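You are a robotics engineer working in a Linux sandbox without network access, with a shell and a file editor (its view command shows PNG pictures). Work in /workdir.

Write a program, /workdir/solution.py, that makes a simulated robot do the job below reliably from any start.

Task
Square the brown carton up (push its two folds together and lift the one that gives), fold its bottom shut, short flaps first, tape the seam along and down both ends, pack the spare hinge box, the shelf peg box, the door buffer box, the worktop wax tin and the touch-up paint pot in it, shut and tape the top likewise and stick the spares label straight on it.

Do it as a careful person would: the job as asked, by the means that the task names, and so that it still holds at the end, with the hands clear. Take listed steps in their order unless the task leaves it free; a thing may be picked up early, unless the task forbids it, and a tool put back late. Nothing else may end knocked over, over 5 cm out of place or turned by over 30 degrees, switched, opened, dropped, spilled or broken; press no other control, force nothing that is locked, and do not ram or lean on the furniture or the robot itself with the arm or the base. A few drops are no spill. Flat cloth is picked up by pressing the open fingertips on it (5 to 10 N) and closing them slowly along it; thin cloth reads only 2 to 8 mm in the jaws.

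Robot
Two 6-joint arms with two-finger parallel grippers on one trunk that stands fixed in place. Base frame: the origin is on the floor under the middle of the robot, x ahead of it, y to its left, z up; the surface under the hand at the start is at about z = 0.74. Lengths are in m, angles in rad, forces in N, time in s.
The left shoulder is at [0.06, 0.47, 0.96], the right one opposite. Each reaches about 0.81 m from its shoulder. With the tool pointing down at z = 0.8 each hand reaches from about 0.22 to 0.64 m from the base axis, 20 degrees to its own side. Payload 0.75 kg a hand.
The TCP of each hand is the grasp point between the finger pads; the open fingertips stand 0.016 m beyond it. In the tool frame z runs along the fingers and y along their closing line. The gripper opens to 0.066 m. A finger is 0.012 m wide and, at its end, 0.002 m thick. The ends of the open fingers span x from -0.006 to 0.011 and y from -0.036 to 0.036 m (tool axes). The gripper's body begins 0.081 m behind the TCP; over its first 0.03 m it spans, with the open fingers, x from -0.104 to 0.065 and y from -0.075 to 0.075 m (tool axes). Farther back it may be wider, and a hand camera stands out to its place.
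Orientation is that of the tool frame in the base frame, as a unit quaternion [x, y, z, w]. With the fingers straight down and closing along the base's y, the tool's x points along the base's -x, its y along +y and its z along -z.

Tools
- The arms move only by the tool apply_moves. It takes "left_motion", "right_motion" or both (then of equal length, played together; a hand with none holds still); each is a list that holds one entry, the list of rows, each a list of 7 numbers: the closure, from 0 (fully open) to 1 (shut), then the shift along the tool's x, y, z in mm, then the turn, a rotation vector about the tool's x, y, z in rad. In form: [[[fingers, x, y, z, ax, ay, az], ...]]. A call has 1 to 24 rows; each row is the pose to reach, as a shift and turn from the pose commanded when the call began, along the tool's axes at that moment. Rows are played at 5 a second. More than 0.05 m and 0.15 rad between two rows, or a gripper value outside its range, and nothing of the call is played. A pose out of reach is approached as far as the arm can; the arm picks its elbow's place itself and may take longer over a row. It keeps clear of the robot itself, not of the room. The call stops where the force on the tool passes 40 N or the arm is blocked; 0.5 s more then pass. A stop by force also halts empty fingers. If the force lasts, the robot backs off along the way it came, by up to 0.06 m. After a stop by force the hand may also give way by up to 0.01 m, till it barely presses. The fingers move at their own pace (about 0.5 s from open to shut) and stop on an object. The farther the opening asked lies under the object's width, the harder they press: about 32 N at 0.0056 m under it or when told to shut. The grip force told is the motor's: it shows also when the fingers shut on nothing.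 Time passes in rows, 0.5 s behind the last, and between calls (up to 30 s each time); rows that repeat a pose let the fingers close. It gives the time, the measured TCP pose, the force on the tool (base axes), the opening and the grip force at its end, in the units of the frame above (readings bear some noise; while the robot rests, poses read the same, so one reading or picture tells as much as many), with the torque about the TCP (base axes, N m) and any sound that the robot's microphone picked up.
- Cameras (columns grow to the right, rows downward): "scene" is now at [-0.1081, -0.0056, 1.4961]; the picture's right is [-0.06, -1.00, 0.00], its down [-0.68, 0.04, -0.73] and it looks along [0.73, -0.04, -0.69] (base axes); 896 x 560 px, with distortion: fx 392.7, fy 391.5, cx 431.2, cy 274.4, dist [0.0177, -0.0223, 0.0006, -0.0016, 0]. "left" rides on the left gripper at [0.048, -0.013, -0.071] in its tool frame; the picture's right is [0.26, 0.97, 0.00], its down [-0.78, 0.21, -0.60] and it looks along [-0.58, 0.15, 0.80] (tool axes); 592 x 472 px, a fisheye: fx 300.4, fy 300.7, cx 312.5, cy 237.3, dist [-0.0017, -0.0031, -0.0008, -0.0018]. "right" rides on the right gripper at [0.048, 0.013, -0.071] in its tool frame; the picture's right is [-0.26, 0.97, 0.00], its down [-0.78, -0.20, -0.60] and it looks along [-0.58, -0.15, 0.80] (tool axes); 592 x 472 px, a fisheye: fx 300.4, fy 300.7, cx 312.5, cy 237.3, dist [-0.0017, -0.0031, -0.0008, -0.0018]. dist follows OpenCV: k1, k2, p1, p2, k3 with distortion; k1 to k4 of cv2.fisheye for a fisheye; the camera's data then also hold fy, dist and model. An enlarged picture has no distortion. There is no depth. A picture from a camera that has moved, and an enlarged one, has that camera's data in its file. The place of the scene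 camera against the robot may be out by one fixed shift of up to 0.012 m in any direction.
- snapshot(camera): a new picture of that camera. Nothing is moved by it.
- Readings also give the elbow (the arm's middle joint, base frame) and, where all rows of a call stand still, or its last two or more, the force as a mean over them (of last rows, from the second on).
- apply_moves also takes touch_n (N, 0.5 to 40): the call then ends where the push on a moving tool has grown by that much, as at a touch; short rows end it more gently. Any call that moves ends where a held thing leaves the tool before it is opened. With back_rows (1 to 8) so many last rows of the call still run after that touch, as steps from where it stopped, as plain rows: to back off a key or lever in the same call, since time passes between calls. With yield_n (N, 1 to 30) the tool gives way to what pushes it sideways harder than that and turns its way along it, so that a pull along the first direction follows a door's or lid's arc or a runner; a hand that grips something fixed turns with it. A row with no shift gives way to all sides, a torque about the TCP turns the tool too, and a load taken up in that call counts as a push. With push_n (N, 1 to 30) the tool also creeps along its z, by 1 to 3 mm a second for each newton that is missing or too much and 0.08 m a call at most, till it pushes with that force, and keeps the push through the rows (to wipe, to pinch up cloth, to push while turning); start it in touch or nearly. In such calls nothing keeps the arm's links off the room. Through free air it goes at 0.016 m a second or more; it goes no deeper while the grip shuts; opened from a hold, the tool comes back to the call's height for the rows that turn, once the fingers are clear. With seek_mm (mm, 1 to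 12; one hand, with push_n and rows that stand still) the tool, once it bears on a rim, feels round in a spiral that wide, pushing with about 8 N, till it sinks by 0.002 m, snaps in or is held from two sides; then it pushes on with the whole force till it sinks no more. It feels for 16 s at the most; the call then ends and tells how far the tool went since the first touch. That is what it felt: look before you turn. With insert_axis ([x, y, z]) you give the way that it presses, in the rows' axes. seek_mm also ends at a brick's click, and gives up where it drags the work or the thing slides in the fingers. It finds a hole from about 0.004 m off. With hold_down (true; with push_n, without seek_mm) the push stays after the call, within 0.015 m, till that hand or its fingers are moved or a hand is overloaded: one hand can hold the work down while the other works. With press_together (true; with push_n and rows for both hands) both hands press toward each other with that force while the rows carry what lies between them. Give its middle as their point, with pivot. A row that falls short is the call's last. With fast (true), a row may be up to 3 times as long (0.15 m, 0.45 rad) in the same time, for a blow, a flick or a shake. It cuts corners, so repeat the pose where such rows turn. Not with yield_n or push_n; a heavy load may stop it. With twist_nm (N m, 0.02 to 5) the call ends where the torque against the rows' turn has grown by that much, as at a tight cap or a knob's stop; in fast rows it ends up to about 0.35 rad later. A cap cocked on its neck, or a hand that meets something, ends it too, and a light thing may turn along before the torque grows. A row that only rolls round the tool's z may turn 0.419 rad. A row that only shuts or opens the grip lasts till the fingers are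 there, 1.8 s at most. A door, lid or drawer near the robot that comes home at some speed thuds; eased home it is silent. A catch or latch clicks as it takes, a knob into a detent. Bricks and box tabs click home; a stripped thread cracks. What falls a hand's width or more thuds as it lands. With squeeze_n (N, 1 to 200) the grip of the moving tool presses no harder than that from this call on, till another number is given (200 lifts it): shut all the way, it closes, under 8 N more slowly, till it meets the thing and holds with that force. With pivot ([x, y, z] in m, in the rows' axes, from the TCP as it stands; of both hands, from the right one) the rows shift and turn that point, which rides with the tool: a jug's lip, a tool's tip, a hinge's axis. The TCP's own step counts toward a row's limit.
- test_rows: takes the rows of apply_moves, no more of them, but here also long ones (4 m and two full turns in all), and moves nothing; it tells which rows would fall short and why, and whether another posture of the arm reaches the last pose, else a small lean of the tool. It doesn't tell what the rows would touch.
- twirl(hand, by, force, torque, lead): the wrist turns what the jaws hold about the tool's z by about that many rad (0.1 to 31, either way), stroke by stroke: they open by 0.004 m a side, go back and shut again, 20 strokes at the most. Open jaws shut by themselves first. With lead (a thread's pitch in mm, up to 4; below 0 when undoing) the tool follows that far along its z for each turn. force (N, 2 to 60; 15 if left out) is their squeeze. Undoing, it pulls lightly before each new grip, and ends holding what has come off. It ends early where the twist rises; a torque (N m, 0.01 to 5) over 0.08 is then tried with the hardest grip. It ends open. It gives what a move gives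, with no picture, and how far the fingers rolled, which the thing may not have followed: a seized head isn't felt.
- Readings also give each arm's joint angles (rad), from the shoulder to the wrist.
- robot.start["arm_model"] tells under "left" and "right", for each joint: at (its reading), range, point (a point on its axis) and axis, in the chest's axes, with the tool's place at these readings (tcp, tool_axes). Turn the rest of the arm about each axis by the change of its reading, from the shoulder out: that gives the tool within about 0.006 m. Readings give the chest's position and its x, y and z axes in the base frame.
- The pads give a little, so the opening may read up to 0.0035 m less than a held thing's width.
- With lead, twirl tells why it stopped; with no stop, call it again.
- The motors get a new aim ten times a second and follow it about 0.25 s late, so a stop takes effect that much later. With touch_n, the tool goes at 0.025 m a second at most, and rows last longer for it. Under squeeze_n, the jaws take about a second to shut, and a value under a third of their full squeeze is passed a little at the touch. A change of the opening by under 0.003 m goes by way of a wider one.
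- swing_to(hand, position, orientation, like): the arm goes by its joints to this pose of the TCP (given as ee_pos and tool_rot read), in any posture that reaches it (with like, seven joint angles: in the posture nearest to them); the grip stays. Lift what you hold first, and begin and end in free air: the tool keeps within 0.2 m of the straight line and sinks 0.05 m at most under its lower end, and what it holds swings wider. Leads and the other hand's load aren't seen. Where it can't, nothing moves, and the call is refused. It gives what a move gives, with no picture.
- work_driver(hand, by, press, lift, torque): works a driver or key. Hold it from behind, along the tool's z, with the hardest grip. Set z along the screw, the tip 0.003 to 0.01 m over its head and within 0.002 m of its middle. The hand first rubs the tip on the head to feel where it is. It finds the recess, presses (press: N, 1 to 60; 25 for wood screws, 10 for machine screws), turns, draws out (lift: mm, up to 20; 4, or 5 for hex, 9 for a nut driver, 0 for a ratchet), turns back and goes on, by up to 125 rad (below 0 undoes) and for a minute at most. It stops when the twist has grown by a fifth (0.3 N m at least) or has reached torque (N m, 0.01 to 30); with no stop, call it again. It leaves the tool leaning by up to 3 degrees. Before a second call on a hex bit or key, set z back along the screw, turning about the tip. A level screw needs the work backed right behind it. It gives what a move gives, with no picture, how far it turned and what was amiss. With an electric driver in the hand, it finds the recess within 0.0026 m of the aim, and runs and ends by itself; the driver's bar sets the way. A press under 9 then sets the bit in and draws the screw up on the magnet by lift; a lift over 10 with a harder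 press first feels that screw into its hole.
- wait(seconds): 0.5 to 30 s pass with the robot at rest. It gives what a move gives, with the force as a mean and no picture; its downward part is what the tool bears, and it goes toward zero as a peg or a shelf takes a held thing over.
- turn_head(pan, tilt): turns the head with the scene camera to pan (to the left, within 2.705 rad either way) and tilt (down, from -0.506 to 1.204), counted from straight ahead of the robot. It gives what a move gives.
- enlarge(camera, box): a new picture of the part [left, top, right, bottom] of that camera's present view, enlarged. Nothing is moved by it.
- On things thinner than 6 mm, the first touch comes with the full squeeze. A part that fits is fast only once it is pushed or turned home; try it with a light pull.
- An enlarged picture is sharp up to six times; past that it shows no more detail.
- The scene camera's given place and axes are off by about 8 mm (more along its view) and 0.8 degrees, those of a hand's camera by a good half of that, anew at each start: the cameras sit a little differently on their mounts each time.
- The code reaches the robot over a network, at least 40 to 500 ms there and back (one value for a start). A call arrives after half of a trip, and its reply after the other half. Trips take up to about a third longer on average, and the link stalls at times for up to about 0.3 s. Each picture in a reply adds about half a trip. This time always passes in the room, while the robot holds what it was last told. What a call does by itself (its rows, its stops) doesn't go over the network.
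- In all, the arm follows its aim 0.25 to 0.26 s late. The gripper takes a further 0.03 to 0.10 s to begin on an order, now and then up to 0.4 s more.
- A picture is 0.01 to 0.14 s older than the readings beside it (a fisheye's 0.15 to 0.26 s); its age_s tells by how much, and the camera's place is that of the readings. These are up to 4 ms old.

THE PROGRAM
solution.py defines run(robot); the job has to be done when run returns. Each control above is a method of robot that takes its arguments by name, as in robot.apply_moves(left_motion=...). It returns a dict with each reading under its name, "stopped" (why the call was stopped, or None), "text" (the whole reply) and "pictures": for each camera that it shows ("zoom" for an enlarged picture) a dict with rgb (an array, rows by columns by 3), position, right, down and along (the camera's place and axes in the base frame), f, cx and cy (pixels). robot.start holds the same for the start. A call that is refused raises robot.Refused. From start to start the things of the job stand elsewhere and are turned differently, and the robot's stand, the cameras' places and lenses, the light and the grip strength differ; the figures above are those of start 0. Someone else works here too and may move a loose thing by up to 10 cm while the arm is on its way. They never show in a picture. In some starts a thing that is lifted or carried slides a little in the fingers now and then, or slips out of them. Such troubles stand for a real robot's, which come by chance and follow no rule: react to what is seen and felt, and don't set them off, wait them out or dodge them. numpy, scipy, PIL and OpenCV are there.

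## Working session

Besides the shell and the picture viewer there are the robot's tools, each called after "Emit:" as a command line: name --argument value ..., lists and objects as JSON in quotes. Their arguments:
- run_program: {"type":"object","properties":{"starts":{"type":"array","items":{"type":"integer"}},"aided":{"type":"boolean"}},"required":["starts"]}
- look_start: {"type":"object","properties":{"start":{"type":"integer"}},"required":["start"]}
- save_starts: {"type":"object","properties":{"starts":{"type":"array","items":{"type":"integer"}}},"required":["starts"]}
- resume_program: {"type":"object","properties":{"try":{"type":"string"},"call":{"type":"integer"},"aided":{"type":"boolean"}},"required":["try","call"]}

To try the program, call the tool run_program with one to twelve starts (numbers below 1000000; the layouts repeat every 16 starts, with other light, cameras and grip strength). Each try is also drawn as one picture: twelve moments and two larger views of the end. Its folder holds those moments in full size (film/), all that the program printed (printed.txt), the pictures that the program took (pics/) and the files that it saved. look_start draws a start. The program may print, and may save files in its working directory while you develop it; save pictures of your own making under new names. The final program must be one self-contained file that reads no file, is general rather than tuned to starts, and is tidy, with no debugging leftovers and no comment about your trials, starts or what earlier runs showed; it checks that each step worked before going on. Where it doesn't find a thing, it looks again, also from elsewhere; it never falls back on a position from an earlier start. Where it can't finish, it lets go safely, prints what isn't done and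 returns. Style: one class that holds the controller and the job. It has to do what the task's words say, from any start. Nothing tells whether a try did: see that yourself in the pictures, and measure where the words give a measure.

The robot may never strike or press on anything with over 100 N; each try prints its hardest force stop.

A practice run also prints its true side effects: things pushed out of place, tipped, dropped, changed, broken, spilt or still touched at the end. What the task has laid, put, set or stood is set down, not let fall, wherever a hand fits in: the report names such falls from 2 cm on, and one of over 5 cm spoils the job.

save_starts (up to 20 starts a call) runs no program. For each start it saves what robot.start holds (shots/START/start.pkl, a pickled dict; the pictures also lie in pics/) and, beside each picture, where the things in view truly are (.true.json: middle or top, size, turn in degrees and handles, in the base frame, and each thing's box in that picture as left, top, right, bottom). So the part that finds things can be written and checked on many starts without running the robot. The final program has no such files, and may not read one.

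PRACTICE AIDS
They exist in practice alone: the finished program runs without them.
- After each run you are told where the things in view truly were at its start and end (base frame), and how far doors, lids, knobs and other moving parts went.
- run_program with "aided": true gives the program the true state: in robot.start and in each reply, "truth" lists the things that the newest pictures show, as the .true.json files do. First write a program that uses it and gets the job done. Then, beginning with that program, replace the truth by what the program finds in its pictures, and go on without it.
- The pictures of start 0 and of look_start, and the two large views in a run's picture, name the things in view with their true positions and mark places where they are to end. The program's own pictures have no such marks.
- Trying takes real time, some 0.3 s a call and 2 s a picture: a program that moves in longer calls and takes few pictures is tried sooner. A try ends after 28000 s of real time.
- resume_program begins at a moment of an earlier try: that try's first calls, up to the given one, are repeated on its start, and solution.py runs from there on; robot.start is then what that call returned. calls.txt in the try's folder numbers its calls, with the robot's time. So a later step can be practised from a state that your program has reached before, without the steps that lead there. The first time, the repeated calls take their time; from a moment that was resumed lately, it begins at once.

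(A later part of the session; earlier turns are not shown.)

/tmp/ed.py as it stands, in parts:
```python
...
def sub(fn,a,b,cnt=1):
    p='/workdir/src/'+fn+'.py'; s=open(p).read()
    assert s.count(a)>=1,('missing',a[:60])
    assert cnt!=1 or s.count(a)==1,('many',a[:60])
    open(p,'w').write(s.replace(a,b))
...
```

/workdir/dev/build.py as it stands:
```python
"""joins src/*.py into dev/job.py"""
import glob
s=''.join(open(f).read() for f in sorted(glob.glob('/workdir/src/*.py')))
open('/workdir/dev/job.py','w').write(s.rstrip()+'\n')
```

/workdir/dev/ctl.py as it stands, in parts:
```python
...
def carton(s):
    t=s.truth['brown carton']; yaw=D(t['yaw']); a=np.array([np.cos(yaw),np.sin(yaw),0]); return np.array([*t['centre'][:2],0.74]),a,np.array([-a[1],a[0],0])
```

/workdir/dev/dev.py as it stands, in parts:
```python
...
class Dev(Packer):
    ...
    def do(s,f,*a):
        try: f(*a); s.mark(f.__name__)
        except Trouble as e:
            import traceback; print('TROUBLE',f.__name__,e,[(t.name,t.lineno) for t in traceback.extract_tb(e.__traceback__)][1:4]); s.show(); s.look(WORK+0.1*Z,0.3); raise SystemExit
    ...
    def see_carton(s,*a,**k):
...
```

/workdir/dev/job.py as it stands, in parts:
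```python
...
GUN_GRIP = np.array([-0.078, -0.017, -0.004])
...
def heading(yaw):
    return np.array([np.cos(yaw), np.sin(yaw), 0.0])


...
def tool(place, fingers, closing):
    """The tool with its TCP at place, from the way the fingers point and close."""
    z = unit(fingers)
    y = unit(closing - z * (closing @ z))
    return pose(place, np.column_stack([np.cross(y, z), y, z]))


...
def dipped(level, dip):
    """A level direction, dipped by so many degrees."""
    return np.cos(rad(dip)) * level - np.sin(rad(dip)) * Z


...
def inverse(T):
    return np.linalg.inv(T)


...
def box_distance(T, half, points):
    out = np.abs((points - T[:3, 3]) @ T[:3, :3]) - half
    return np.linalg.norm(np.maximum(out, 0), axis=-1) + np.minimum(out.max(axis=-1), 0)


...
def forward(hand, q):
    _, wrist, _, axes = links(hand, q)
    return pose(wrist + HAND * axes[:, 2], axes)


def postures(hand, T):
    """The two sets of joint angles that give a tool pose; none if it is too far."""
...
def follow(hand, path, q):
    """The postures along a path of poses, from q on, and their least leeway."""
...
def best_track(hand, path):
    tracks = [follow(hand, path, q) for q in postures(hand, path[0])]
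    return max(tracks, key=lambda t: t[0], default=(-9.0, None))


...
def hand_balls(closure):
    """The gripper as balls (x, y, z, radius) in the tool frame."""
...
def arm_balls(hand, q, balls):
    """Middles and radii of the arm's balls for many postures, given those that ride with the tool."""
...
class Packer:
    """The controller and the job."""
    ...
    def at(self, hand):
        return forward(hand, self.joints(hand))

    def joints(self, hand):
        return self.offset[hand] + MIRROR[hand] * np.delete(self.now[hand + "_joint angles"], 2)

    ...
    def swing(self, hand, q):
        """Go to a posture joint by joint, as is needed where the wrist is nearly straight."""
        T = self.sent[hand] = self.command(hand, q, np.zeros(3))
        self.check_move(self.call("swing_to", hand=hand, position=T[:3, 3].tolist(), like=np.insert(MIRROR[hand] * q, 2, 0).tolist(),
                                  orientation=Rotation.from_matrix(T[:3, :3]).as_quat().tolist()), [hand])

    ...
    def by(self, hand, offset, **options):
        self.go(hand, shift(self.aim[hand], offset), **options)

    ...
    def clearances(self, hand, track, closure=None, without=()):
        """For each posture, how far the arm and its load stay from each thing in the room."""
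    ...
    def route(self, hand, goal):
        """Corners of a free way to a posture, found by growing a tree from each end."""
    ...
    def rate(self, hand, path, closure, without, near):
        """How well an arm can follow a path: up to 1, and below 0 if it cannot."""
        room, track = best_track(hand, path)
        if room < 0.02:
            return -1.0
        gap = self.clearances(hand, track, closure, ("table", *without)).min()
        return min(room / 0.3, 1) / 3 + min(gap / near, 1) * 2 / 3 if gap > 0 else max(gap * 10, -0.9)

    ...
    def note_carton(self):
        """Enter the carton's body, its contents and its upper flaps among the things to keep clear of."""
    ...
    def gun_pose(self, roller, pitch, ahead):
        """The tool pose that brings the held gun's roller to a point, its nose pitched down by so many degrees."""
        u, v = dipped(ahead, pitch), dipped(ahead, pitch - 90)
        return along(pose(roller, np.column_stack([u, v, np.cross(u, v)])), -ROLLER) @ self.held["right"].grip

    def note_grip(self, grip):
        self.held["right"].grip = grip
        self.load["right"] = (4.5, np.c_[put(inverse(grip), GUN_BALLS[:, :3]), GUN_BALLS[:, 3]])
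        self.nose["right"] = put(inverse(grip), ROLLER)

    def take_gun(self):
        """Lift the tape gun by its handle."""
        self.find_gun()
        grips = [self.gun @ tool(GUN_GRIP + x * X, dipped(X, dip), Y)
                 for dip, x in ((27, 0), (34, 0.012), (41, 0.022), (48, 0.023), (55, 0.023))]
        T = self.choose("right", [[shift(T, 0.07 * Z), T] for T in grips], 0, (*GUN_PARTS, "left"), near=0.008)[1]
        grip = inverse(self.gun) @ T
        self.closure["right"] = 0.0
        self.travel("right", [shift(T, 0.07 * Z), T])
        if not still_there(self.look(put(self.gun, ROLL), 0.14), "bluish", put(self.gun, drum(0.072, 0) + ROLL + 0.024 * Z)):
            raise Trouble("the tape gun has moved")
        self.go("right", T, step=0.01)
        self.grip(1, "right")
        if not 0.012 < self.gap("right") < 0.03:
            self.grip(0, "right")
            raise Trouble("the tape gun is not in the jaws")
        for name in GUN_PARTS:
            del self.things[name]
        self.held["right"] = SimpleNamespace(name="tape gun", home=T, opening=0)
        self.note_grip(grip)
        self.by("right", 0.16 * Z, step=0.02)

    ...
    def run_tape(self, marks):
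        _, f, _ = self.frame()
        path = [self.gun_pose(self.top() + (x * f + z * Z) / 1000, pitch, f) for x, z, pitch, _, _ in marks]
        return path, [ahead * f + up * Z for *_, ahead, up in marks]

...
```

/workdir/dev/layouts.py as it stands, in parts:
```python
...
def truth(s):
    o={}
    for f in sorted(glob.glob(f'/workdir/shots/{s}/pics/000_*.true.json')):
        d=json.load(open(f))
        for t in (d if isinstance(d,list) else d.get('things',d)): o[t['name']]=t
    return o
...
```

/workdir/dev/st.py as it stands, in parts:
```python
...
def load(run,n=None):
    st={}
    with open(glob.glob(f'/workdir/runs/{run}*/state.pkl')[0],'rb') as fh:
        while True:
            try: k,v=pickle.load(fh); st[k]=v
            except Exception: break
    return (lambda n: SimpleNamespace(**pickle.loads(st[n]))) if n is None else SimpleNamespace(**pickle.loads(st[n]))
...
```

```bash
cd /workdir; cat src/30_motion.py; cat dev/dev.py
```

```text
class Packer:
    """The controller and the job."""

    def __init__(self, robot):
        self.robot, self.now = robot, robot.start
        self.rng = np.random.default_rng(0)
        self.aim, self.q, self.lead, self.sent, self.closure, self.load = {}, {}, {}, {}, {}, {}
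        self.push, self.nose = {}, {hand: TIP * Z for hand in HANDS}
        self.offset, self.camera_error = {hand: np.zeros(6) for hand in HANDS}, np.zeros(6)
        self.scene = self.table_tones = self.carton = self.gun = self.label = None
        self.sightings, self.touches, self.edge, self.left_edge = [], [], 0.24, 0.35
        self.goods, self.held, self.packed, self.heard = {}, {}, [], ""
        self.things = {"trunk": (pose([-0.07, 0, 0.4]), np.array([0.257, 0.68, 0.435]))}
        for hand in HANDS:
            self.closure[hand] = 0.0
            self.settle(hand)
            self.sent[hand] = forward(hand, self.q[hand] - sag(hand, self.q[hand]))

    # ---- readings ----

    def call(self, name, **arguments):
        try:
            reply = getattr(self.robot, name)(**arguments)
        except self.robot.Refused as refusal:
            for hand in HANDS:
                self.settle(hand)
            raise Trouble(f"the robot refuses: {refusal}") from None
        if "left_ee_pos" in reply:
            self.now = reply
        self.heard += " ".join(re.findall(r"heard:.*", reply["text"]))
        return reply

    def at(self, hand):
        return forward(hand, self.joints(hand))

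    def joints(self, hand):
        return self.offset[hand] + MIRROR[hand] * np.delete(self.now[hand + "_joint angles"], 2)

    def gap(self, hand):
        return self.now[hand + "_finger_gap"]

    def lag(self, hand):
        return self.at(hand)[:3, 3] - self.aim[hand][:3, 3]

    def settle(self, hand):
        """Take the measured pose for the aim."""
        self.aim[hand] = self.at(hand)
        self.sent[hand] = pose(self.now[hand + "_ee_pos"], Rotation.from_quat(self.now[hand + "_tool_rot"]).as_matrix())
        self.q[hand], self.lead[hand], self.push[hand] = self.joints(hand), np.zeros(6), np.zeros(3)

    def true_up(self, hand):
        """In free air the tool stands at its aim; if it is far off, the record of the command is wrong."""
        if steps(self.at(hand), self.aim[hand], 0.008, 0.06) > 1:
            aim, lead = self.aim[hand], inverse(forward(hand, self.q[hand] - self.offset[hand])) @ self.sent[hand]
            self.settle(hand)
            self.sent[hand] = self.sent[hand] @ lead
            self.go(hand, aim, step=0.02, turn=0.08)

    # ---- moves ----

    def command(self, hand, q, force):
        """What to send for a posture, aiming off for friction, weight and the force to be given."""
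        self.lead[hand] = np.clip(self.lead[hand] + 4 * (q - self.q[hand]), -FRICTION, FRICTION)
        self.q[hand], self.aim[hand], self.push[hand] = q, forward(hand, q), force
        torque = levers(hand, q, put(self.aim[hand], self.nose[hand])) @ force
        if hand in self.load:
            weight, balls = self.load[hand]
            torque += weight * levers(hand, q, put(self.aim[hand], balls[0, :3]))[:, 2]
        return forward(hand, q - self.offset[hand] + self.lead[hand] - sag(hand, q) + GIVE * torque)

    def play(self, tracks, **options):
        """Send each hand through its postures and forces, one a row."""
        poses = {hand: [self.sent[hand]] for hand in tracks}
        for row in zip(*tracks.values()):
            goals = {hand: self.command(hand, *entry) for hand, entry in zip(tracks, row)}
            n = max(steps(poses[hand][-1], T, 0.048, 0.145) for hand, T in goals.items())
            for hand, T in goals.items():
                poses[hand] += [between(poses[hand][-1], T, i / n) for i in range(1, n + 1)]
        for first in range(1, len(poses[hand]), 24):
            for hand, sent in poses.items():
                rows = inverse(self.sent[hand]) @ np.array(sent[first:first + 24])
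                options[hand + "_motion"] = [np.c_[np.full(len(rows), self.closure[hand]), 1000 * rows[:, :3, 3],
                                                   Rotation.from_matrix(rows[:, :3, :3]).as_rotvec()].tolist()]
                self.sent[hand] = sent[first + len(rows) - 1]
            self.check_move(self.call("apply_moves", **options), tracks)

    def check_move(self, reply, hands):
        short = re.findall(r"short by ([0-9.]+) m and ([0-9.]+) rad", reply["text"])
        if reply["stopped"] or any(float(far) > 0.008 or float(turn) > 0.05 for far, turn in short):
            for hand in hands:
                self.settle(hand)
            why = reply["stopped"] or "out of reach"
            raise (Slip if "left the tool" in why else Trouble)("a move fell short: " + why)

    def swing(self, hand, q):
        """Go to a posture joint by joint, as is needed where the wrist is nearly straight."""
        T = self.sent[hand] = self.command(hand, q, np.zeros(3))
        self.check_move(self.call("swing_to", hand=hand, position=T[:3, 3].tolist(), like=np.insert(MIRROR[hand] * q, 2, 0).tolist(),
                                  orientation=Rotation.from_matrix(T[:3, :3]).as_quat().tolist()), [hand])

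    def move(self, paths, step=0.03, turn=0.1, rest=0, push=None, **options):
        """Straight moves through the poses given for each hand, the hands in step.

        push gives, for a hand, the force that it is to bear on the work with: one for all poses or one for each.
        """
        paths = {h: [p] if isinstance(p, np.ndarray) else list(p) for h, p in paths.items()}
        forces = {h: np.broadcast_to((push or {}).get(h, 0.0), (len(p), 3)) for h, p in paths.items()}
        tracks, last = {h: [(self.q[h], self.push[h])] for h in paths}, dict(self.aim)
        for k, leg in enumerate(zip(*paths.values())):
            n = max(max(steps(last[h], T, step, turn), int(np.linalg.norm(forces[h][k] - tracks[h][-1][1]) / 3))
                    for h, T in zip(paths, leg))
            for hand, T in zip(paths, leg):
                before = tracks[hand][-1][1]
                for t in np.arange(1, n + 1) / n:
                    q = nearest_posture(hand, between(last[hand], T, t), tracks[hand][-1][0])
                    if q is None or (q < Q_MIN).any() or (q > Q_MAX).any():
                        raise Trouble(f"the {hand} hand cannot reach {T[:3, 3].round(2)}")
                    tracks[hand].append((q, before + t * (forces[hand][k] - before)))
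                last[hand] = T
        self.play({h: t[1:] + t[-1:] * rest for h, t in tracks.items()}, **options)

    def go(self, hand, path, push=0.0, **options):
        self.move({hand: path}, push={hand: push}, **options)

    def by(self, hand, offset, **options):
        self.go(hand, shift(self.aim[hand], offset), **options)

    def grip(self, closure, *hands, **options):
        self.closure.update({hand: float(closure) for hand in hands})
        self.play({hand: [(self.q[hand], self.push[hand])] * 3 for hand in hands}, **options)

    def regrip(self, hand, gap, T, push=0.0):
        """Change the opening on the way to a pose; card that slides out of the jaws meanwhile is no mishap."""
        self.closure[hand] = 1 - gap / JAW
        for _ in range(3):
            with suppress(Slip):
                return self.go(hand, T, push, step=0.003, rest=2)

    def bear(self, hand, force, reach=0.02):
        """Push with a force on what the fingers meet within reach of their aim."""
        way, gone, more = unit(force), 0.0, 0.0
        for _ in range(6):
            self.by(hand, more * way, push=force, step=0.004)
            more = self.lag(hand) @ way
            gone += more
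            if abs(more) < 0.002:
                return
            if abs(gone) > reach:
                break
        raise Trouble(f"the {hand} hand does not meet the carton where it should")

    def balls(self, hand, closure=None):
        balls = hand_balls(self.closure[hand] if closure is None else closure)
        return np.vstack([balls, self.load[hand][1]]) if hand in self.load else balls

    def clearances(self, hand, track, closure=None, without=()):
        """For each posture, how far the arm and its load stay from each thing in the room."""
        points, radii = arm_balls(hand, np.atleast_2d(track), self.balls(hand, closure))
        gaps = [points[..., 2] - TABLE + 0.03 * ("table" in without) * (np.arange(len(radii)) < 8)]
        gaps += [box_distance(*box, points) for name, box in self.things.items() if name not in without]
        other = HANDS[hand == "left"]
        if other not in without:
            others, their_radii = arm_balls(other, self.q[other][None], self.balls(other))
            gaps.append((np.linalg.norm(points[:, :, None] - others[0], axis=-1) - their_radii).min(axis=-1))
        return (np.array(gaps) - radii).min(axis=-1).T

    def route(self, hand, goal):
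        """Corners of a free way to a posture, found by growing a tree from each end."""
        start = self.q[hand]
        need = np.minimum(self.clearances(hand, [start, goal]).min(axis=0) - 0.002, 0.03)

        def free(a, b):
            track = np.linspace(a, b, int(np.abs(b - a).max() / 0.03) + 2)
            blocked = (self.clearances(hand, track) < need).any(axis=1)
            return (True, b) if not blocked.any() else (False, track[max(blocked.argmax() - 2, 0)])

        if free(start, goal)[0]:
            return [start, goal]
        low = np.maximum(np.minimum(start, goal) - 0.7, Q_MIN + 0.1)
        high = np.minimum(np.maximum(start, goal) + 0.7, Q_MAX - 0.1)
        low[2] = max(low[2], 0.5)
        trees = [[[start]], [[goal]]]
        for count in range(1500):
            target, tips = self.rng.uniform(low, high), {}
            for side in (count % 2, 1 - count % 2):
                branch = min(trees[side], key=lambda way: np.linalg.norm(way[-1] - target))
                joined, target = free(branch[-1], target)
                tips[side] = branch + [target]
                trees[side].append(tips[side])
            if joined:
                way = tips[0] + tips[1][::-1]
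                way = np.vstack([np.linspace(a, b, 4, endpoint=False) for a, b in zip(way, way[1:])] + [goal])
                corners = [0]
                while corners[-1] < len(way) - 1:
                    i = corners[-1]
                    corners.append(next((j for j in range(len(way) - 1, i, -1) if free(way[i], way[j])[0]), i + 1))
                return way[corners]
        raise Trouble(f"no free way for the {hand} hand")

    def travel(self, hand, path):
        """Go round everything to the first pose of path, in a posture that can follow the rest."""
        path = [path] if isinstance(path, np.ndarray) else path
        tracks = [follow(hand, path, q) for q in postures(hand, path[0])]
        tracks = [t for t in tracks if t[0] > 0]
        if not tracks:
            raise Trouble(f"the {hand} hand cannot reach {path[0][:3, 3].round(2)}")
        goal = max(tracks, key=lambda t: min(t[0], 0.3) - 0.02 * np.abs(t[1][0] - self.q[hand]).sum())[1][0]
        corners, track = self.route(hand, goal), []
        for leg, (a, b) in enumerate(zip(corners, corners[1:]), 1):
            n = int(np.abs(b - a).max() / 0.12) + 1
            while True:
                poses = [forward(hand, q) for q in np.linspace(a, b, n + 1)]
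                if all(steps(A, B, 0.036, 0.115) == 1 for A, B in zip(poses, poses[1:])):
                    break
                n += 1 + n // 8
            track += [(leg * (abs(q[4]) < 0.24), q) for q in np.linspace(a, b, n + 1)[1:]]
        for straight, part in groupby(track, lambda entry: entry[0]):
            rows = [(q, np.zeros(3)) for _, q in part]
            if straight:
                self.swing(hand, rows[-1][0])
            else:
                self.play({hand: rows})
        if np.abs(self.joints(hand) - goal).max() > 0.5:
            self.settle(hand)
            raise Trouble(f"the {hand} wrist turned the other way")
        self.true_up(hand)

    def rate(self, hand, path, closure, without, near):
        """How well an arm can follow a path: up to 1, and below 0 if it cannot."""
        room, track = best_track(hand, path)
        if room < 0.02:
            return -1.0
        gap = self.clearances(hand, track, closure, ("table", *without)).min()
        return min(room / 0.3, 1) / 3 + min(gap / near, 1) * 2 / 3 if gap > 0 else max(gap * 10, -0.9)

    def choose(self, hand, paths, closure=None, without=(), near=0.02):
        """Of many paths, listed from the most wanted on, the best that the arm can follow."""
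        best, most = None, 0.0
        for i, path in enumerate(paths):
            cost = 0.1 * i / len(paths)
            if most > 1 - cost:
                break
            score = self.rate(hand, path, closure, without, near) - cost
            if score > most:
                best, most = path, score
        if best is None:
            raise NoRoom(f"the {hand} hand has no room for its work")
        return best

    def back_off(self, hand):
        """Draw a hand back and up from whatever it touches."""
        self.settle(hand)
        for offset in (0.03 * Z - 0.04 * self.aim[hand][:3, 2], 0.04 * Z, -0.04 * self.aim[hand][:3, 2]):
            if follow(hand, [self.aim[hand], shift(self.aim[hand], offset)], self.q[hand])[0] > 0:
                return self.by(hand, offset, step=0.012)
"""development wrapper round job.Packer: state per call, truth, debug pictures"""
import sys,os,glob,pickle,json,time; sys.path.insert(0,'/workdir/dev')
import build
from job import *
import job
np.set_printoptions(precision=4,suppress=True,linewidth=170)
from base import project as proj0
D=np.radians
class Dev(Packer):
    verbose=False
    SKIP=('robot','now','n','_v')
    def __init__(s,robot,resume=None):
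        s.n=0; s.truth={}; s.st={}
        Packer.__init__(s,robot); s.settruth(robot.start)
        if resume and robot.start['clock']>0:
            s.n=resume[1]; st={}
            with open(glob.glob(f'/workdir/runs/{resume[0]}*/state.pkl')[0],'rb') as fh:
                while True:
                    try: k,v=pickle.load(fh); st[k]=v
                    except Exception: break
            for k in sorted(st):
                if k<s.n:
                    with open('state.pkl','ab') as g: pickle.dump((k,st[k]),g)
            s.__dict__.update(pickle.loads(st[s.n]))
    def settruth(s,r):
        if isinstance(r.get('truth'),list):
            s.truth={t['name']:t for t in r['truth']}; s.st.setdefault('seen',{}).update(s.truth)
    def save(s):
        with open('state.pkl','ab') as f: pickle.dump((s.n,pickle.dumps({k:v for k,v in s.__dict__.items() if k not in s.SKIP})),f)
    def call(s,name,**kw):
        s.n+=1; r=Packer.call(s,name,**kw)
        if name in('snapshot','enlarge'): s.settruth(r)
        s.save()
        if s.__class__.watch and name in('apply_moves','wait') and sys._getframe(2).f_code.co_name!='travel' and sys._getframe(1).f_code.co_name!='travel':
            now=s.now; s.view(s.__class__.watch[0],s.__class__.watch[1],True); s.now=now; fr=[sys._getframe(k) for k in range(1,6) if len(__import__('inspect').stack(0))>k]
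            fr=next((f for f in fr if f.f_code.co_name not in('play','move','go','by','grip','call')),fr[-1]); s.brief(f'{fr.f_code.co_name[:6]}:{fr.f_lineno}')
        return r
    watch=None
    def brief(s,tag):
        T=s.truth; c=T.get('brown carton'); inv=s.carton.height!=UPRIGHT; names=('left','front','right','back') if inv else ('right','front','left','back')
        fl=' '.join('-' if v is None else f'{v:.0f}' for v in [T.get(f'brown carton {n} {"bottom" if inv else "top"} flap',{}).get('now') for n in names])
        h=' '.join(f"{h[0]}{(s.lag(h)*1000).round().astype(int).tolist()}F{np.round(s.now[h+'_ft_force']).astype(int).tolist()}".replace(' ','') for h in HANDS if np.linalg.norm(s.aim[h][:3,3]-PARKS[h])>0.02)
        print(f"{s.n} {tag} {s.carterr()} [{fl}] {h}",*re.findall(r"heard:.*",s.now['text']))
    def look(s,middle,half):
        v=Packer.look(s,middle,half)
        with open('views.pkl','ab') as f: pickle.dump(SimpleNamespace(eye=v.eye,f=v.f,centre=v.centre,size=v.size,table=s.table_tones,n=s.n,truth=s.truth,q={h:s.joints(h) for h in HANDS},gap={h:s.gap(h) for h in HANDS},middle=middle,half=half),f)
        s._v=v; return v
    def do(s,f,*a):
        try: f(*a); s.mark(f.__name__)
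        except Trouble as e:
            import traceback; print('TROUBLE',f.__name__,e,[(t.name,t.lineno) for t in traceback.extract_tb(e.__traceback__)][1:4]); s.show(); s.look(WORK+0.1*Z,0.3); raise SystemExit
    def mark(s,tag): s.save(); print(f'== {tag} [{s.n}]')
    def show(s,tag='',hands=HANDS):
        o=f'[{s.n}] {tag}'
        for h in ([hands] if isinstance(hands,str) else hands):
            o+=f' | {h[0]} {s.at(h)[:3,3].round(3)} e{(s.lag(h)*1000).round(1)} {np.degrees(np.linalg.norm(turn_between(s.at(h),s.aim[h]))):.1f}d F{np.round(s.now[h+"_ft_force"])} g{s.gap(h)*1000:.1f}'
        for l in s.now['text'].split('\n'):
            if not l.startswith(('clock','left_','right_','chest','head pan','left joints','right joints','stops so')) and 'f, cx and cy' not in l: o+=' // '+l
        print(o)
    def view(s,P,half=0.3,quiet=False):
        pic=s.st.get('scenepic')
        if pic is None: pic=s.st['scenepic']={k:v for k,v in s.call('snapshot',camera='scene')['pictures']['scene'].items() if k!='rgb'}
        uv=proj0(pic,P)[0]; w=half*pic['f']/np.linalg.norm(np.array(P)-pic['position']); h=w*0.75
        z=s.call('enlarge',camera='scene',box=[int(v) for v in (max(uv[0]-w,0),max(uv[1]-h,0),min(uv[0]+w,896),min(uv[1]+h,560))])
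        if not quiet: s.tsum()
        return z['pictures']['zoom']
    def tsum(s):
        T=s.truth; g=lambda n:T.get("brown carton "+n,{}).get("now"); c=T.get("brown carton")
        f=lambda e:" ".join(k[0].upper()+str(g(k+" "+e+" flap")) for k in ("left","right","front","back") if g(k+" "+e+" flap") is not None)
        print(f"   T[{s.n}] wall",s.wall(),"| bot",f("bottom"),"| top",f("top"),"|","" if not c else (c["centre"],c["yaw"],c["tilt"]))
    def wall(s):
        g=lambda n:s.truth.get("brown carton "+n,{}).get("now")
        return g("left wall") or g("right wall") or (g("back wall") and round(180-g("back wall"),1))
    def true_things(s):
        for n,t in s.st['seen'].items():
            if 'size' in t and 'centre' in t and not n.startswith('brown') and n!='spares label':
                s.things[n]=(flat(t['centre'],D(t['yaw'])),np.array(t['size'])/2)
    def lying(s):
        t=s.truth['brown carton']; a=heading(D(t['yaw'])); return np.array([*t['centre'][:2],0.74]),a,np.cross(Z,a)
    def choose(s,hand,paths,closure=None,without=(),**kw):
        try: return Packer.choose(s,hand,paths,closure,without,**kw)
        except Trouble:
            names=['table']+[n for n in s.things if n not in without]+['other']
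            for p in paths[:4*s.verbose]:
                room,tr=best_track(hand,p)
                c=None if tr is None else s.clearances(hand,tr,closure,('table',*without)).min(axis=0)
                print('# room',round(room,2),None if tr is None else (len(tr),{n:round(float(v),3) for n,v in zip(names,c) if v<0.01}))
            raise
    def see_carton(s,*a,**k):
        k0=k.get('least',0.2); t0=time.time()
        try: v=Packer.see_carton(s,*a,**k)
        finally:
            v=s.__dict__.pop('_v'); 
            lines=carton_points(carton_lines(v,s.faces(),s.carton.row,s.carton.height),[s.carton.row],s.carton.height)[0]
            s.overlay(v,lines); r=s.carton.row
            print(f'[{s.n}] C {r[0]:.3f} {r[1]:.3f} {np.degrees(r[2]):.0f} {np.degrees(r[3]):.0f} f{edge_fit(v,lines):.2f} {s.carterr()}{s.flaperr()}')
        return v
    def overlay(s,v,lines):
        im=v.rgb.copy()
        for l in project(v,lines): cv2.line(im,tuple((l[0]*16).astype(int)),tuple(((l[0]+0.4*(l[1]-l[0]))*16).astype(int)),(0,255,255),1,cv2.LINE_AA,4)
        cv2.imwrite(f'o{s.n:04d}.jpg',im[...,::-1])
    def flaperr(s):
        if s.carton.height is None: return ''
        inv=s.carton.height==INVERTED; names=('left','front','right','back') if inv else ('right','front','left','back')
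        t=[s.truth.get(f'brown carton {n} {"bottom" if inv else "top"} flap',{}).get('now') for n in names]
        return ' |'+' '.join(f'{np.degrees(b):.0f}/'+('-' if v is None else f'{v:.0f}') for b,v in zip(s.carton.upper,t))
    def carterr(s):
        t=s.truth.get('brown carton')
        if t is None: return '?'
        x,y,yaw,ph=s.carton.row; w=s.wall()
        if s.carton.height is None: return f"e{(x-t['centre'][0])*1000:.0f},{(y-t['centre'][1])*1000:.0f},{np.degrees(yaw)-t['yaw']:.0f} w{w} t{t['tilt']}"
        d=min((np.array([x,y])+k*(WIDTH*heading(yaw+ph)+BOARD/2*heading(yaw+np.pi/2))[:2]-t['centre'][:2] for k in (1,-1)),key=np.linalg.norm)
        return f"e{d[0]*1000:.0f},{d[1]*1000:.0f},{np.degrees(wrap(yaw-D(t['yaw']),np.pi)):.0f} w{w} t{t['tilt']}"
    def report(s):
        for n,(T,h) in s.things.items():
            t=s.st.get('seen',{}).get({'tape gun':'blue tape gun'}.get(n,n))
            if n=='tape gun': T=s.gun
            if n=='label feeder': t=s.st.get('seen',{}).get('spares label'); T=s.label@flat([0,0,0],-np.pi/2)
            if t and 'centre' in t: print(n[:12],((T[:3,3]-t['centre'])*1000).round(1)[:2],round(float(np.degrees(wrap(yaw_of(T)-D(t['yaw']),np.pi))),1),end='; ')
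        print('edge',round(s.edge,3),round(s.left_edge,3),'leaflet',s.things['leaflet'][0][:2,3].round(2),round(np.degrees(yaw_of(s.things['leaflet'][0]))),s.things['leaflet'][1].round(2))
    def rate_site(s,m,y):
        r=Packer.rate_site(s,m,y)
        return r
    def touch_table(s,h,T):
        try: return Packer.touch_table(s,h,T)
        finally: print(f'[{s.n}] touch {h} {T[:2,3].round(2)} z {(finger_ends(s.at(h),s.gap(h))[:,2].min()-0.74)*1000:.1f} lag {s.lag(h)[2]*1000:.1f} F {np.round(s.now[h+"_ft_force"])}')
```

```bash
cd /workdir; ls runs | tail -3; tail -12 runs/100*/calls.txt | cut -c1-420; tail -c 1500 runs/100*/printed.txt; cat dev/st.py
```

```text
098_start13
099_start13
100_start13
394 864.8 s enlarge
395 868.0 s apply_moves
396 869.4 s swing_to
397 870.7 s apply_moves
398 870.9 s enlarge
399 873.1 s apply_moves
400 873.2 s enlarge
401 875.2 s apply_moves
402 875.4 s enlarge
403 877.8 s apply_moves
404 878.0 s enlarge
405 878.4 s enlarge
[393] C 0.403 -0.159 48 89 f0.32 e1,-3,-0 w88.7 t90 |90/92 90/88 90/95 90/90
400 take_g:1636 e1,-3,-0 w88.7 t90 [92 88 95 90] l[-1,2,-3]F[1,-3,14] r[12,-3,20]F[-8,3,30]
402 take_g:1637 e1,-3,-0 w88.7 t90 [92 88 95 90] l[-1,2,-1]F[0,-3,15] r[12,-3,20]F[-8,3,29]
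grip [-66. -17.  -4.] [  0. 124.   0.] gun [ 0.5576 -0.6008  0.7931] {'name': 'blue tape gun', 'centre': [0.555, -0.596, 0.773], 'size': [0.307, 0.125, 0.058], 'yaw': -7.0, 'tilt': 6, 'foot_top_z': [0.728, 0.818], 'handles': [[0.46, -0.602, 0.763]]}
404 take_g:1645 e1,-3,-0 w88.7 t90 [92 88 95 90] l[-1,2,-1]F[-1,-2,16] r[3,1,1]F[-1,1,-6]
TROUBLE tape_seam the robot refuses: it found no way there; nothing moved [('tape_seam', 1690), ('see_gun', 1652), ('travel', 793)]
[405]  | l [ 0.376 -0.18   0.944] e[0. 0. 0.] 0.0d F[-1. -2. 16.] g65.9 | r [ 0.48  -0.604  0.926] e[0. 0. 0.] 0.0d F[-1.  1. -6.] g21.7
import sys,glob,pickle; sys.path.insert(0,'/workdir/dev')
from dev import *
def load(run,n=None):
    st={}
    with open(glob.glob(f'/workdir/runs/{run}*/state.pkl')[0],'rb') as fh:
        while True:
            try: k,v=pickle.load(fh); st[k]=v
            except Exception: break
    return (lambda n: SimpleNamespace(**pickle.loads(st[n]))) if n is None else SimpleNamespace(**pickle.loads(st[n]))
def views(run):
    d=glob.glob(f'/workdir/runs/{run}*')[0]; out={}
    pics=[(json.load(open(j)),j[:-5]+'.png') for j in sorted(glob.glob(d+'/pics/*zoom.json'),key=lambda f:int(f.split('/')[-1].split('_')[0]))]; k=0
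    with open(d+'/views.pkl','rb') as fh:
        while True:
            try: v=pickle.load(fh)
            except Exception: break
            while abs(pics[k][0]['f']-v.f)>0.06 or abs(pics[k][0]['cx']-v.centre[0])>0.06 or abs(pics[k][0]['cy']-v.centre[1])>0.06: k+=1
            v.file=pics[k][1]; k+=1; out[v.n]=v
    return out
def fill(v):
    v.rgb=cv2.imread(v.file)[...,::-1].copy(); v.fields={}; v.tones=tones(v.rgb)-v.table
    solid=cv2.morphologyEx(coloured(v,"dark").astype(np.uint8),cv2.MORPH_OPEN,np.ones((9,9))); v.hidden=cv2.dilate(solid,np.ones((9,9)))>0
    return v
```

```bash
cd /workdir; cat src/70_flaps.py
```

```text
    # ---- the flaps ----

    def hinge(self, k):
        """The middle of an upper flap's hinge, the way along it and the level way into the carton."""
        middle, f, n = self.frame()
        e, way = heading(self.carton.row[2] + self.carton.row[3]), 1 if k < 2 else -1
        root = middle + way * (WIDTH * e if k % 2 else LENGTH * f) + (self.carton.height + HINGE[k % 2] - TABLE) * Z
        return (root, f, -way * n) if k % 2 else (root, e, -way * np.cross(e, Z))

    def on_flap(self, k, run, bend, r, off=0.0):
        """A point off a flap's outer face, run along its hinge and r from it, at a bend in degrees."""
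        root, way, inward = self.hinge(k)
        return root + run * way + r * dipped(inward, bend - 90) - (off + BOARD) * dipped(inward, bend)

    def bend(self, k):
        return np.degrees(self.carton.upper[k])

    def expect(self, k, bend):
        self.carton.upper[k] = rad(bend)
        self.note_carton()

    def hold_carton(self, k=LEFT):
        """The left hand keeps the carton in place: it bears on the edge of a flap, or grips the left one if that is spread."""
        spread = self.bend(LEFT) < -20
        k = LEFT if spread else k
        _, _, inward = self.hinge(k)
        if spread:
            holds = [tool(self.on_flap(k, 0, bend, FLAP - 0.016, -BOARD / 2), dipped(inward, 90 + bend), roll * inward)
                     for bend, roll in product((self.bend(k) - 8, self.bend(k) - 16), (1, -1))]
            paths = [[along(T, [0, 0, -0.055]), T] for T in holds]
        else:
            run, turns = (0.05, [0]) if k == LEFT else (0.025, [25, 35, 45, 55])
            edge = self.on_flap(k, run, self.bend(k), FLAP, -BOARD / 2)
            holds = [turned(tool(edge + 0.004 * inward + 0.01 * Z, dipped(inward, dip), roll * np.cross(Z, inward)), Z, rad(turn), edge)
                     for turn, (dip, roll) in product(turns, ((11, 1), (19, -1)))]
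            paths = [[shift(T, 0.04 * Z), T] for T in holds]
        self.closure["left"] = 0.0 if k == LEFT else 1.0
        path = self.choose("left", paths, None, (FLAPS[k], "right"), near=0.01)
        self.travel("left", path)
        self.see_carton(0.006, 2)
        self.go("left", path[1], step=0.008)
        if spread:
            self.grip(1, "left")
            if self.gap("left") < 0.0008:
                raise Trouble("the flap is not in the jaws")
        else:
            self.bear("left", -10 * Z, 0.012)
        return path[0]

    def let_carton_go(self, clear):
        if self.bend(LEFT) < -20:
            self.grip(0, "left")
        self.go("left", clear, step=0.01)
        self.park()

    def square(self):
        """Push the near wall round, past the right angle, till the tube stays square."""
        clear, goal = self.hold_carton(), rad(118)
        for _ in range(5):
            if self.carton.row[3] > rad(87):
                break
            (root, e, _), (_, f, n), yaw = self.hinge(NEAR), self.frame(), self.carton.row[2]
            corner = root + WIDTH * e - 0.015 * Z
            points = [corner - 0.13 * heading(yaw + t) - BOARD * heading(yaw + t - np.pi / 2)
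                      for t in np.linspace(self.carton.row[3], goal, 6)]
            paths = [[tip(point, dipped(f, dip), roll * n) for point in [points[0] - 0.03 * f] + points]
                     for dip, roll in product((45, 55, 35), (1, -1))]
            path = self.choose("right", paths, 1, ("carton", *FLAPS))
            self.closure["right"] = 1.0
            self.travel("right", path)
            self.go("right", path[1:], step=0.01)
            self.go("right", path[-2::-1], step=0.02)
            self.carton.row[:2] += WIDTH * (e - heading(yaw + rad(84)))[:2]
            self.carton.row[3] = rad(84)
            self.note_carton()
            self.park("right")
            self.see_carton(0.03, 10, 18)
            goal += 0.9 * (np.pi / 2 - self.carton.row[3])
        self.let_carton_go(clear)
        self.see_carton(0.012, 4, 5, (10, 10, 10, 10))
        if abs(self.carton.row[3] - np.pi / 2) > rad(6):
            raise Trouble("the carton is not square")

    def crease(self, k):
        """With the jaws astride a short wall, press its flap far down into the carton, so that it stays shut."""
        (root, e, inward), (_, f, n) = self.hinge(k), self.frame()
        if k == NEAR:
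            turns = np.linspace(min(self.carton.upper[k], rad(70)), rad(75), 7)
            arc = (0.066j - np.r_[0.04, np.full(7, 0.008)]) * np.exp(-1j * np.r_[turns[0], turns])
            fingers, margin, way_in = 0.55 * n - Z, 0.004, [*zip(arc.real, arc.imag), (0.055, 0.008), (0.055, -0.031)]
        else:
            fingers, margin, way_in = 0.45 * f + 0.55 * n - Z, 0.013, [(0.034, 0.1), (0.036, 0.05), (0.042, 0), (0.042, -0.031)]

        def place(x, z, gap, roll):
            """The tool with its inner fingertip x inward of the hinge and z above it."""
            return tip(root + 0.04 * e + x * inward + z * Z, fingers, roll * inward, -roll * gap / 2)

        paths = [[place(x, z, JAW, roll) for x, z in way_in] for roll in (1, -1)]
        path = self.choose("right", paths, 0, ("carton", FLAPS[k]), near=0.01)
        self.closure["right"] = 0.0
        self.travel("right", path)
        self.go("right", path[1:], step=0.009, push=[0 * Z] * (len(path) - 2) + [-7 * Z])
        nearest = 0.021 if self.carton.height == INVERTED and self.bend(k) < 65 else 0.013
        for x in np.arange(nearest, way_in[-1][0] - 0.003, 0.01)[::-1]:
            self.regrip("right", x + margin, place(x, -0.031, x + margin, 1 if path is paths[0] else -1), -10 * Z)
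        self.regrip("right", JAW, path[-1])
        self.by("right", 0.125 * Z, step=0.015)
        self.expect(k, 87)

    def dragging_path(self, k, sense, bends, dips, way, roll):
        """The fingers lie over a flap's edge and draw it toward them: inward if sense is 1, outward if it is -1."""
        path = []
        for bend in bends:
            dip = np.interp(abs(bend), *dips)
            off = (sense - 1) * BOARD / 2
            if dip + sense * bend < 90:
                point = self.on_flap(k, 0, bend, FLAP - 0.004, -BOARD / 2) + 0.025 * dipped(way, dip) + 0.013 * dipped(way, dip - 90)
            else:
                point = self.on_flap(k, 0, bend, 0.06, off + sense * 0.002)
            path.append(tip(point, dipped(way, dip), roll * np.cross(Z, way)))
        return [shift(path[0], 0.04 * Z)] + path

    def drag_far_flap(self):
        clear, (_, f, _) = self.hold_carton(), self.frame()
        paths = [self.dragging_path(FAR, 1, np.linspace(self.bend(FAR), 100, 11), ([0, 20, 70], [low, low + 2, high]), f, roll)
                 for high, low, roll in product((88, 80), (45, 38, 30), (1, -1))]
        path = self.choose("right", paths, 1, ("carton", FLAPS[FAR], FLAPS[NEAR]), near=0.01)
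        self.closure["right"] = 1.0
        self.travel("right", path)
        self.go("right", path[1:], step=0.01)
        self.go("right", path[-2:-5:-1] + [shift(path[-4], 0.07 * Z)], step=0.015)
        self.expect(FAR, 45)
        self.let_carton_go(clear)

    def shut_short_flaps(self):
        """Fold the near flap and the far flap in, and crease them till they stay shut."""
        for k in (NEAR, FAR):
            for _ in range(4):
                if self.bend(k) > 79:
                    break
                if k == FAR and self.bend(k) < 25:
                    self.drag_far_flap()
                elif k == NEAR and self.bend(k) < 45:
                    clear = self.hold_carton(FAR)
                    self.crease(k)
                    self.let_carton_go(clear)
                else:
                    self.crease(k)
                    self.park()
                self.see_carton(0.025, 8, 8, np.where(np.arange(4) == k, 45, 10))
            if self.bend(k) <= 79:
                raise Trouble("a short flap stands too high")

    def top(self):
        """The middle of the shut carton's top."""
        return np.array([*self.carton.row[:2], self.carton.height + HINGE[1] + BOARD])

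    def shut_long_flaps(self):
        """Fold both long flaps in together, and leave the left fingertips across the seam to hold them."""
        _, f, n = self.frame()
        paths = {}
        for hand, k, way, dips, closure in (("left", LEFT, -n, (26, 33, 33), 0), ("right", RIGHT, unit(n + 0.6 * f), (30, 45, 55), 1)):
            marks = [(self.bend(k), 0.035)] + [(t, 0.004) for t in [*np.linspace(self.bend(k), 0, 3), *range(15, 91, 15)]]
            choices = [[tip(self.on_flap(k, -0.05, t, 0.062, off), dipped(way, np.interp(t, (-45, 0, 90), dips)), roll * np.cross(Z, way))
                        for t, off in marks] for roll in (1, -1)]
            paths[hand] = self.choose(hand, choices, closure, ("carton", *FLAPS, *HANDS))
            self.closure[hand] = float(closure)
            self.travel(hand, paths[hand])
        self.see_carton(0.006, 2)
        push = {hand: [(t > 0) * (3 + t / 20) * dipped(inward, t) for t in (0, 0, 0, 15, 30, 45, 60, 75)]
                for hand, inward in zip(HANDS, (-n, n))}
        self.move({hand: path[1:7] for hand, path in paths.items()}, step=0.008, push={hand: push[hand][:6] for hand in HANDS})
        if (self.lag("left") - self.lag("right")) @ n > 0.032:
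            self.move({hand: path[0] for hand, path in paths.items()}, step=0.01)
            self.expect(NEAR, 75)
            self.expect(FAR, 75)
            raise Trouble("the short flaps are in the way")
        self.move({hand: path[7:9] for hand, path in paths.items()}, step=0.008, push={hand: push[hand][6:] for hand in HANDS})
        self.go("right", resting(paths["right"][-1], self.top()[2] - 0.002, 0), step=0.004, push=-8 * Z)
        self.go("left", resting(paths["left"][-1], self.top()[2] + 0.002), step=0.004, push=-4 * Z)
        self.carton.upper[:] = np.pi / 2
        before = self.top()
        self.see_carton(0.02, 6, 4)
        over = resting(shift(paths["left"][-1], self.top() - before - 0.033 * n), self.top()[2])
        self.go("left", shift(over, 0.002 * Z), step=0.005, push=-4 * Z)
        self.go("left", over, push=-16 * Z)
        self.by("right", 0.03 * Z + 0.03 * dipped(unit(-n - 0.6 * f), -55), step=0.01)
        self.park("right")
        self.see_carton(0.008, 3, 3, (0, 0, 0, 45))
        if self.bend(RIGHT) < 78:
            raise Trouble("the long flaps have not stayed down")
        self.expect(RIGHT, 90)

    def spread_long_flaps(self):
        """Bend both long flaps outward together, to make room for a hand."""
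        if max(self.bend(LEFT), self.bend(RIGHT)) < -26:
            return
        _, f, n = self.frame()
        paths = {}
        for hand, k, ways in (("left", LEFT, [-n]), ("right", RIGHT, [unit(n + 0.3 * f), n])):
            choices = [self.dragging_path(k, -1, np.linspace(self.bend(k), -95, 11), ([0, 80], [dip, dip + 18]), way, roll)
                       for way, dip, roll in product(ways, (40, 33), (1, -1))]
            paths[hand] = self.choose(hand, choices, 1, (FLAPS[k], *HANDS), near=0.01)
            self.closure[hand] = 1.0
            self.travel(hand, paths[hand])
        self.see_carton(0.006, 2)
        self.move({hand: path[1:] for hand, path in paths.items()}, step=0.008)
        self.move({hand: path[-2:4:-1] + [shift(path[5], 0.06 * Z)] for hand, path in paths.items()}, step=0.012)
        self.expect(LEFT, -38)
        self.expect(RIGHT, -38)
        self.park()
        self.see_carton(0.025, 8, 4, (10, 35, 10, 35))
        if max(self.bend(LEFT), self.bend(RIGHT)) > -26:
            raise Trouble("the long flaps have not stayed out")
```

```bash
cd /workdir; export OMP_NUM_THREADS=1; cat > /tmp/sw.py <<'E'
import sys; sys.path.insert(0,'/workdir/dev')
from st import *
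st=load('100',405)
s=Packer.__new__(Packer); s.__dict__.update(st.__dict__)
print(s.q, s.load['right'][0])
s.q['right']=load('100',404).q['right']; print(s.q['right'])
for place,yaw in (([0.45, -0.42, 0.9], 5), ([0.44, -0.3, 0.98], 30), ([0.42, -0.33, 0.92], 60)):
    T=s.gun_pose(np.array(place),50,heading(rad(yaw)))
    print(T[:3,3],T[:3,2],postures('right',T), s.rate('right',[T],None,(),0.02))
T=s.gun_pose(np.array([0.45, -0.42, 0.9]),50,heading(rad(5)))
for g in postures('right',T):
    c=s.route('right',g); print(np.array(c))
for m in (TAPE_ON,TAPE_OFF):
    p,_=s.run_tape(m); print([np.round(q,2) for q in postures('right',p[0])], best_track('right',p)[0])
E
python3 /tmp/sw.py; grep -n "swing_to" runs/0[89]*/calls.txt | wc -l; grep -rn "refus" runs/*/printed.txt | cut -c1-200 | tail
```

```text
55
runs/009_start13/printed.txt:19:    raise Refused(got["refused"])
runs/030_start0/printed.txt:22:    raise Refused(got["refused"])
runs/100_start13/printed.txt:6:TROUBLE tape_seam the robot refuses: it found no way there; nothing moved [('tape_seam', 1690), ('see_gun', 1652), ('travel', 793)]Traceback (most recent call last):
  File "/tmp/sw.py", line 3, in <module>
    st=load('100',405)
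  File "/workdir/dev/st.py", line 9, in load
    return (lambda n: SimpleNamespace(**pickle.loads(st[n]))) if n is None else SimpleNamespace(**pickle.loads(st[n]))
                                                                                                               ~~^^^
KeyError: 405
```

```bash
cd /workdir; export OMP_NUM_THREADS=1; sed -i "s/load('100',405)/load('100',404)/" /tmp/sw.py; python3 /tmp/sw.py; tail -25 runs/030*/printed.txt | cut -c1-200 | tail -8;  tail -25 runs/009*/printed.txt | cut -c1-200 | tail -8
```

```text
{'left': array([-1.2265,  0.9238,  0.7769,  0.7222,  0.6331, -0.8971]), 'right': array([-0.4182,  0.0456,  2.349 , -0.8467, -0.3134,  0.661 ])} 4.5
[-0.4182  0.0456  2.349  -0.8467 -0.3134  0.661 ]
[ 0.342  -0.4254  1.0809] [ 0.4821  0.6035 -0.6351] [array([-0.3893, -0.5178,  2.2307,  0.8921,  1.2611,  0.6585]), array([-0.3893, -0.5178,  2.2307, -2.2495, -1.2611, -2.4831])] 1.0
[ 0.3444 -0.3506  1.1609] [ 0.1819  0.7507 -0.6351] [array([-0.1231, -0.358 ,  1.8424,  0.8754,  1.5376,  0.7274]), array([-0.1231, -0.358 ,  1.8424, -2.2662, -1.5376, -2.4142])] 1.0
[ 0.3625 -0.4216  1.1009] [-0.2178  0.7411 -0.6351] [array([-0.2807,  0.0062,  1.6706,  0.7676,  1.9231,  0.1231]), array([-0.2807,  0.0062,  1.6706, -2.374 , -1.9231, -3.0185])] 0.6253215037875941
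[[-0.4182  0.0456  2.349  -0.8467 -0.3134  0.661 ]
 [-0.3893 -0.5178  2.2307  0.8921  1.2611  0.6585]]
[[-0.4182  0.0456  2.349  -0.8467 -0.3134  0.661 ]
 [-0.3893 -0.5178  2.2307 -2.2495 -1.2611 -2.4831]]
[array([0.5 , 0.42, 0.85, 0.77, 1.5 , 1.12]), array([ 0.5 ,  0.42,  0.85, -2.37, -1.5 , -2.02])] 0.4273874093956331
[array([ 0.24, -0.28,  1.85,  0.83,  1.48,  0.74]), array([ 0.24, -0.28,  1.85, -2.31, -1.48, -2.41])] 0.23611467592847113
  File "/workdir/dev/ctl.py", line 58, in call
    r=getattr(s.robot,name)(**kw)
           ~~~~~~~~~~~~^^
Refused: it found no way there; nothing moved
  File "/workdir/dev/base.py", line 54, in call
    r=getattr(s.robot,name)(**kw); s.n+=1
           ~~~~~~~~~~~~^^
Refused: it found no way there; nothing moved
```

```bash
cd /workdir; export OMP_NUM_THREADS=1; cat > /tmp/sw2.py <<'E'
import sys; sys.path.insert(0,'/workdir/dev')
from st import *
st=load('100',404)
s=Packer.__new__(Packer); s.__dict__.update(st.__dict__)
for h in (INVERTED,UPRIGHT):
  s.carton.height=h; s.note_carton()
  for dip in (27,31,38,45,52,60):
    s.note_grip(tool(GUN_GRIP,dipped(X,dip),Y))
    p=s.run_tape(TAPE_ON)[0]+s.run_tape(TAPE_OFF)[0]
    r=[follow('right',p,q) for q in postures('right',p[0])]
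    room,tr=best_track('right',p)
    c=s.clearances('right',tr,None,('table',))
    names=['table']+list(s.things)+['other']
    pts,rr=arm_balls('right',tr,hand_balls(0.67))
    print(round(h,3),dip,[round(x[0],2) for x in r],'hand-trunk',round(float((box_distance(*s.things['trunk'],pts)-rr).min()),3),{n:round(float(v),3) for n,v in zip(names,c.min(axis=0)) if v<0.02 and 'flap' not in n and n!='carton'})
E
python3 /tmp/sw2.py; grep -n "def taping\|def tape\|def gun\|def pick_gun\|def take" dev/steps.py
```

```text
0.875 27 [np.float64(0.21), np.float64(-5.11)] hand-trunk 0.129 {'other': -0.036}
0.875 31 [np.float64(0.2), np.float64(-5.23)] hand-trunk 0.128 {'other': -0.036}
0.875 38 [np.float64(0.15), np.float64(-5.23)] hand-trunk 0.124 {'other': -0.036}
0.875 45 [np.float64(0.08), np.float64(-5.24)] hand-trunk 0.121 {'other': -0.036}
0.875 52 [np.float64(0.02), np.float64(-5.24)] hand-trunk 0.118 {'other': -0.036}
0.875 60 [np.float64(-0.04), np.float64(-5.25)] hand-trunk 0.115 {'other': -0.036}
0.794 27 [np.float64(0.22), np.float64(-5.2)] hand-trunk 0.048 {'other': -0.039}
0.794 31 [np.float64(0.26), np.float64(-5.31)] hand-trunk 0.046 {'other': -0.039}
0.794 38 [np.float64(0.31), np.float64(-5.25)] hand-trunk 0.043 {'other': -0.039}
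0.794 45 [np.float64(0.25), np.float64(-5.25)] hand-trunk 0.04 {'other': -0.039}
0.794 52 [np.float64(0.19), np.float64(-5.26)] hand-trunk 0.039 {'other': -0.039}
0.794 60 [np.float64(0.12), np.float64(-5.26)] hand-trunk 0.04 {'other': -0.039}
73:def gunat(P,pitch,fwd):
76:def takegun(s,G):
89:def guntruth(s,guess=None):
98:def gunpose(P,pitch,fwd): return gunat(P,pitch,fwd)@inverse(GRIP)
```

```bash
cd /workdir; cat dev/ed.py; python3 - <<'E'
import sys; sys.path.insert(0,'dev')
from ed import *
sub('75_tape','''        grips = [self.gun @ tool(GUN_GRIP + x * X, dipped(X, dip), Y)
                 for dip, x in ((27, 0), (34, 0.012), (41, 0.022), (48, 0.023), (55, 0.023))]
''','''        grips = [self.gun @ tool(GUN_GRIP, dipped(X, dip), Y) for dip in (31, 36, 41, 46, 51)]
''')
E
cat > solution.py <<'E'
import sys; sys.path.insert(0,'/workdir/dev')
from dev import *
def run(robot):
    s=Dev(robot,('098_start13',392))
    Dev.watch=(np.array([0.5,-0.55,0.8]),0.2)
    ng=s.note_grip; Dev.SKIP+=('note_grip',)
    def ng2(g):
        ng(g); t=s.truth.get('blue tape gun'); G=s.at('right')@inverse(g)
        print('grip',(g[:3,3]*1000).round(1),np.degrees(Rotation.from_matrix(g[:3,:3]).as_rotvec()).round(1),'gun',G[:3,3].round(4),t)
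    s.note_grip=ng2
    s.see_carton(0.025,6,3); s.do(s.take_gun)
    Dev.watch=None
    for k in range(5):
        q0=s.q['right'].copy(); print(s.at('right')[:3,3],q0)
        for q4 in (0.25,0.6):
            q=q0.copy(); q[4]=q4; q[1]-=0.3*q4; T=forward('right',q)
            try:
                s.swing('right',q); print('ok',T[:3,3],s.joints('right')); s.swing('right',q0); print('back')
            except Trouble as e: print(e,T[:3,3])
        s.by('right',0.04*Z)
E
```

```text
import re,sys
def sub(fn,a,b,cnt=1):
    p='/workdir/src/'+fn+'.py'; s=open(p).read()
    assert s.count(a)>=1,('missing',a[:60])
    assert cnt!=1 or s.count(a)==1,('many',a[:60])
    open(p,'w').write(s.replace(a,b))
def method(fn,name,new):
    p='/workdir/src/'+fn+'.py'; s=open(p).read()
    m=re.search(r'^(    |)def '+name+r'\(.*?(?=^\1def |^\1# ----|^class |\Z)',s,re.S|re.M); assert m,name
    tail='' if m.end()==len(s) else '\n' if m.group(1) else '\n\n'
    open(p,'w').write(s[:m.start()]+(new.strip('\n')+'\n'+tail if new.strip() else '')+s[m.end():])
```

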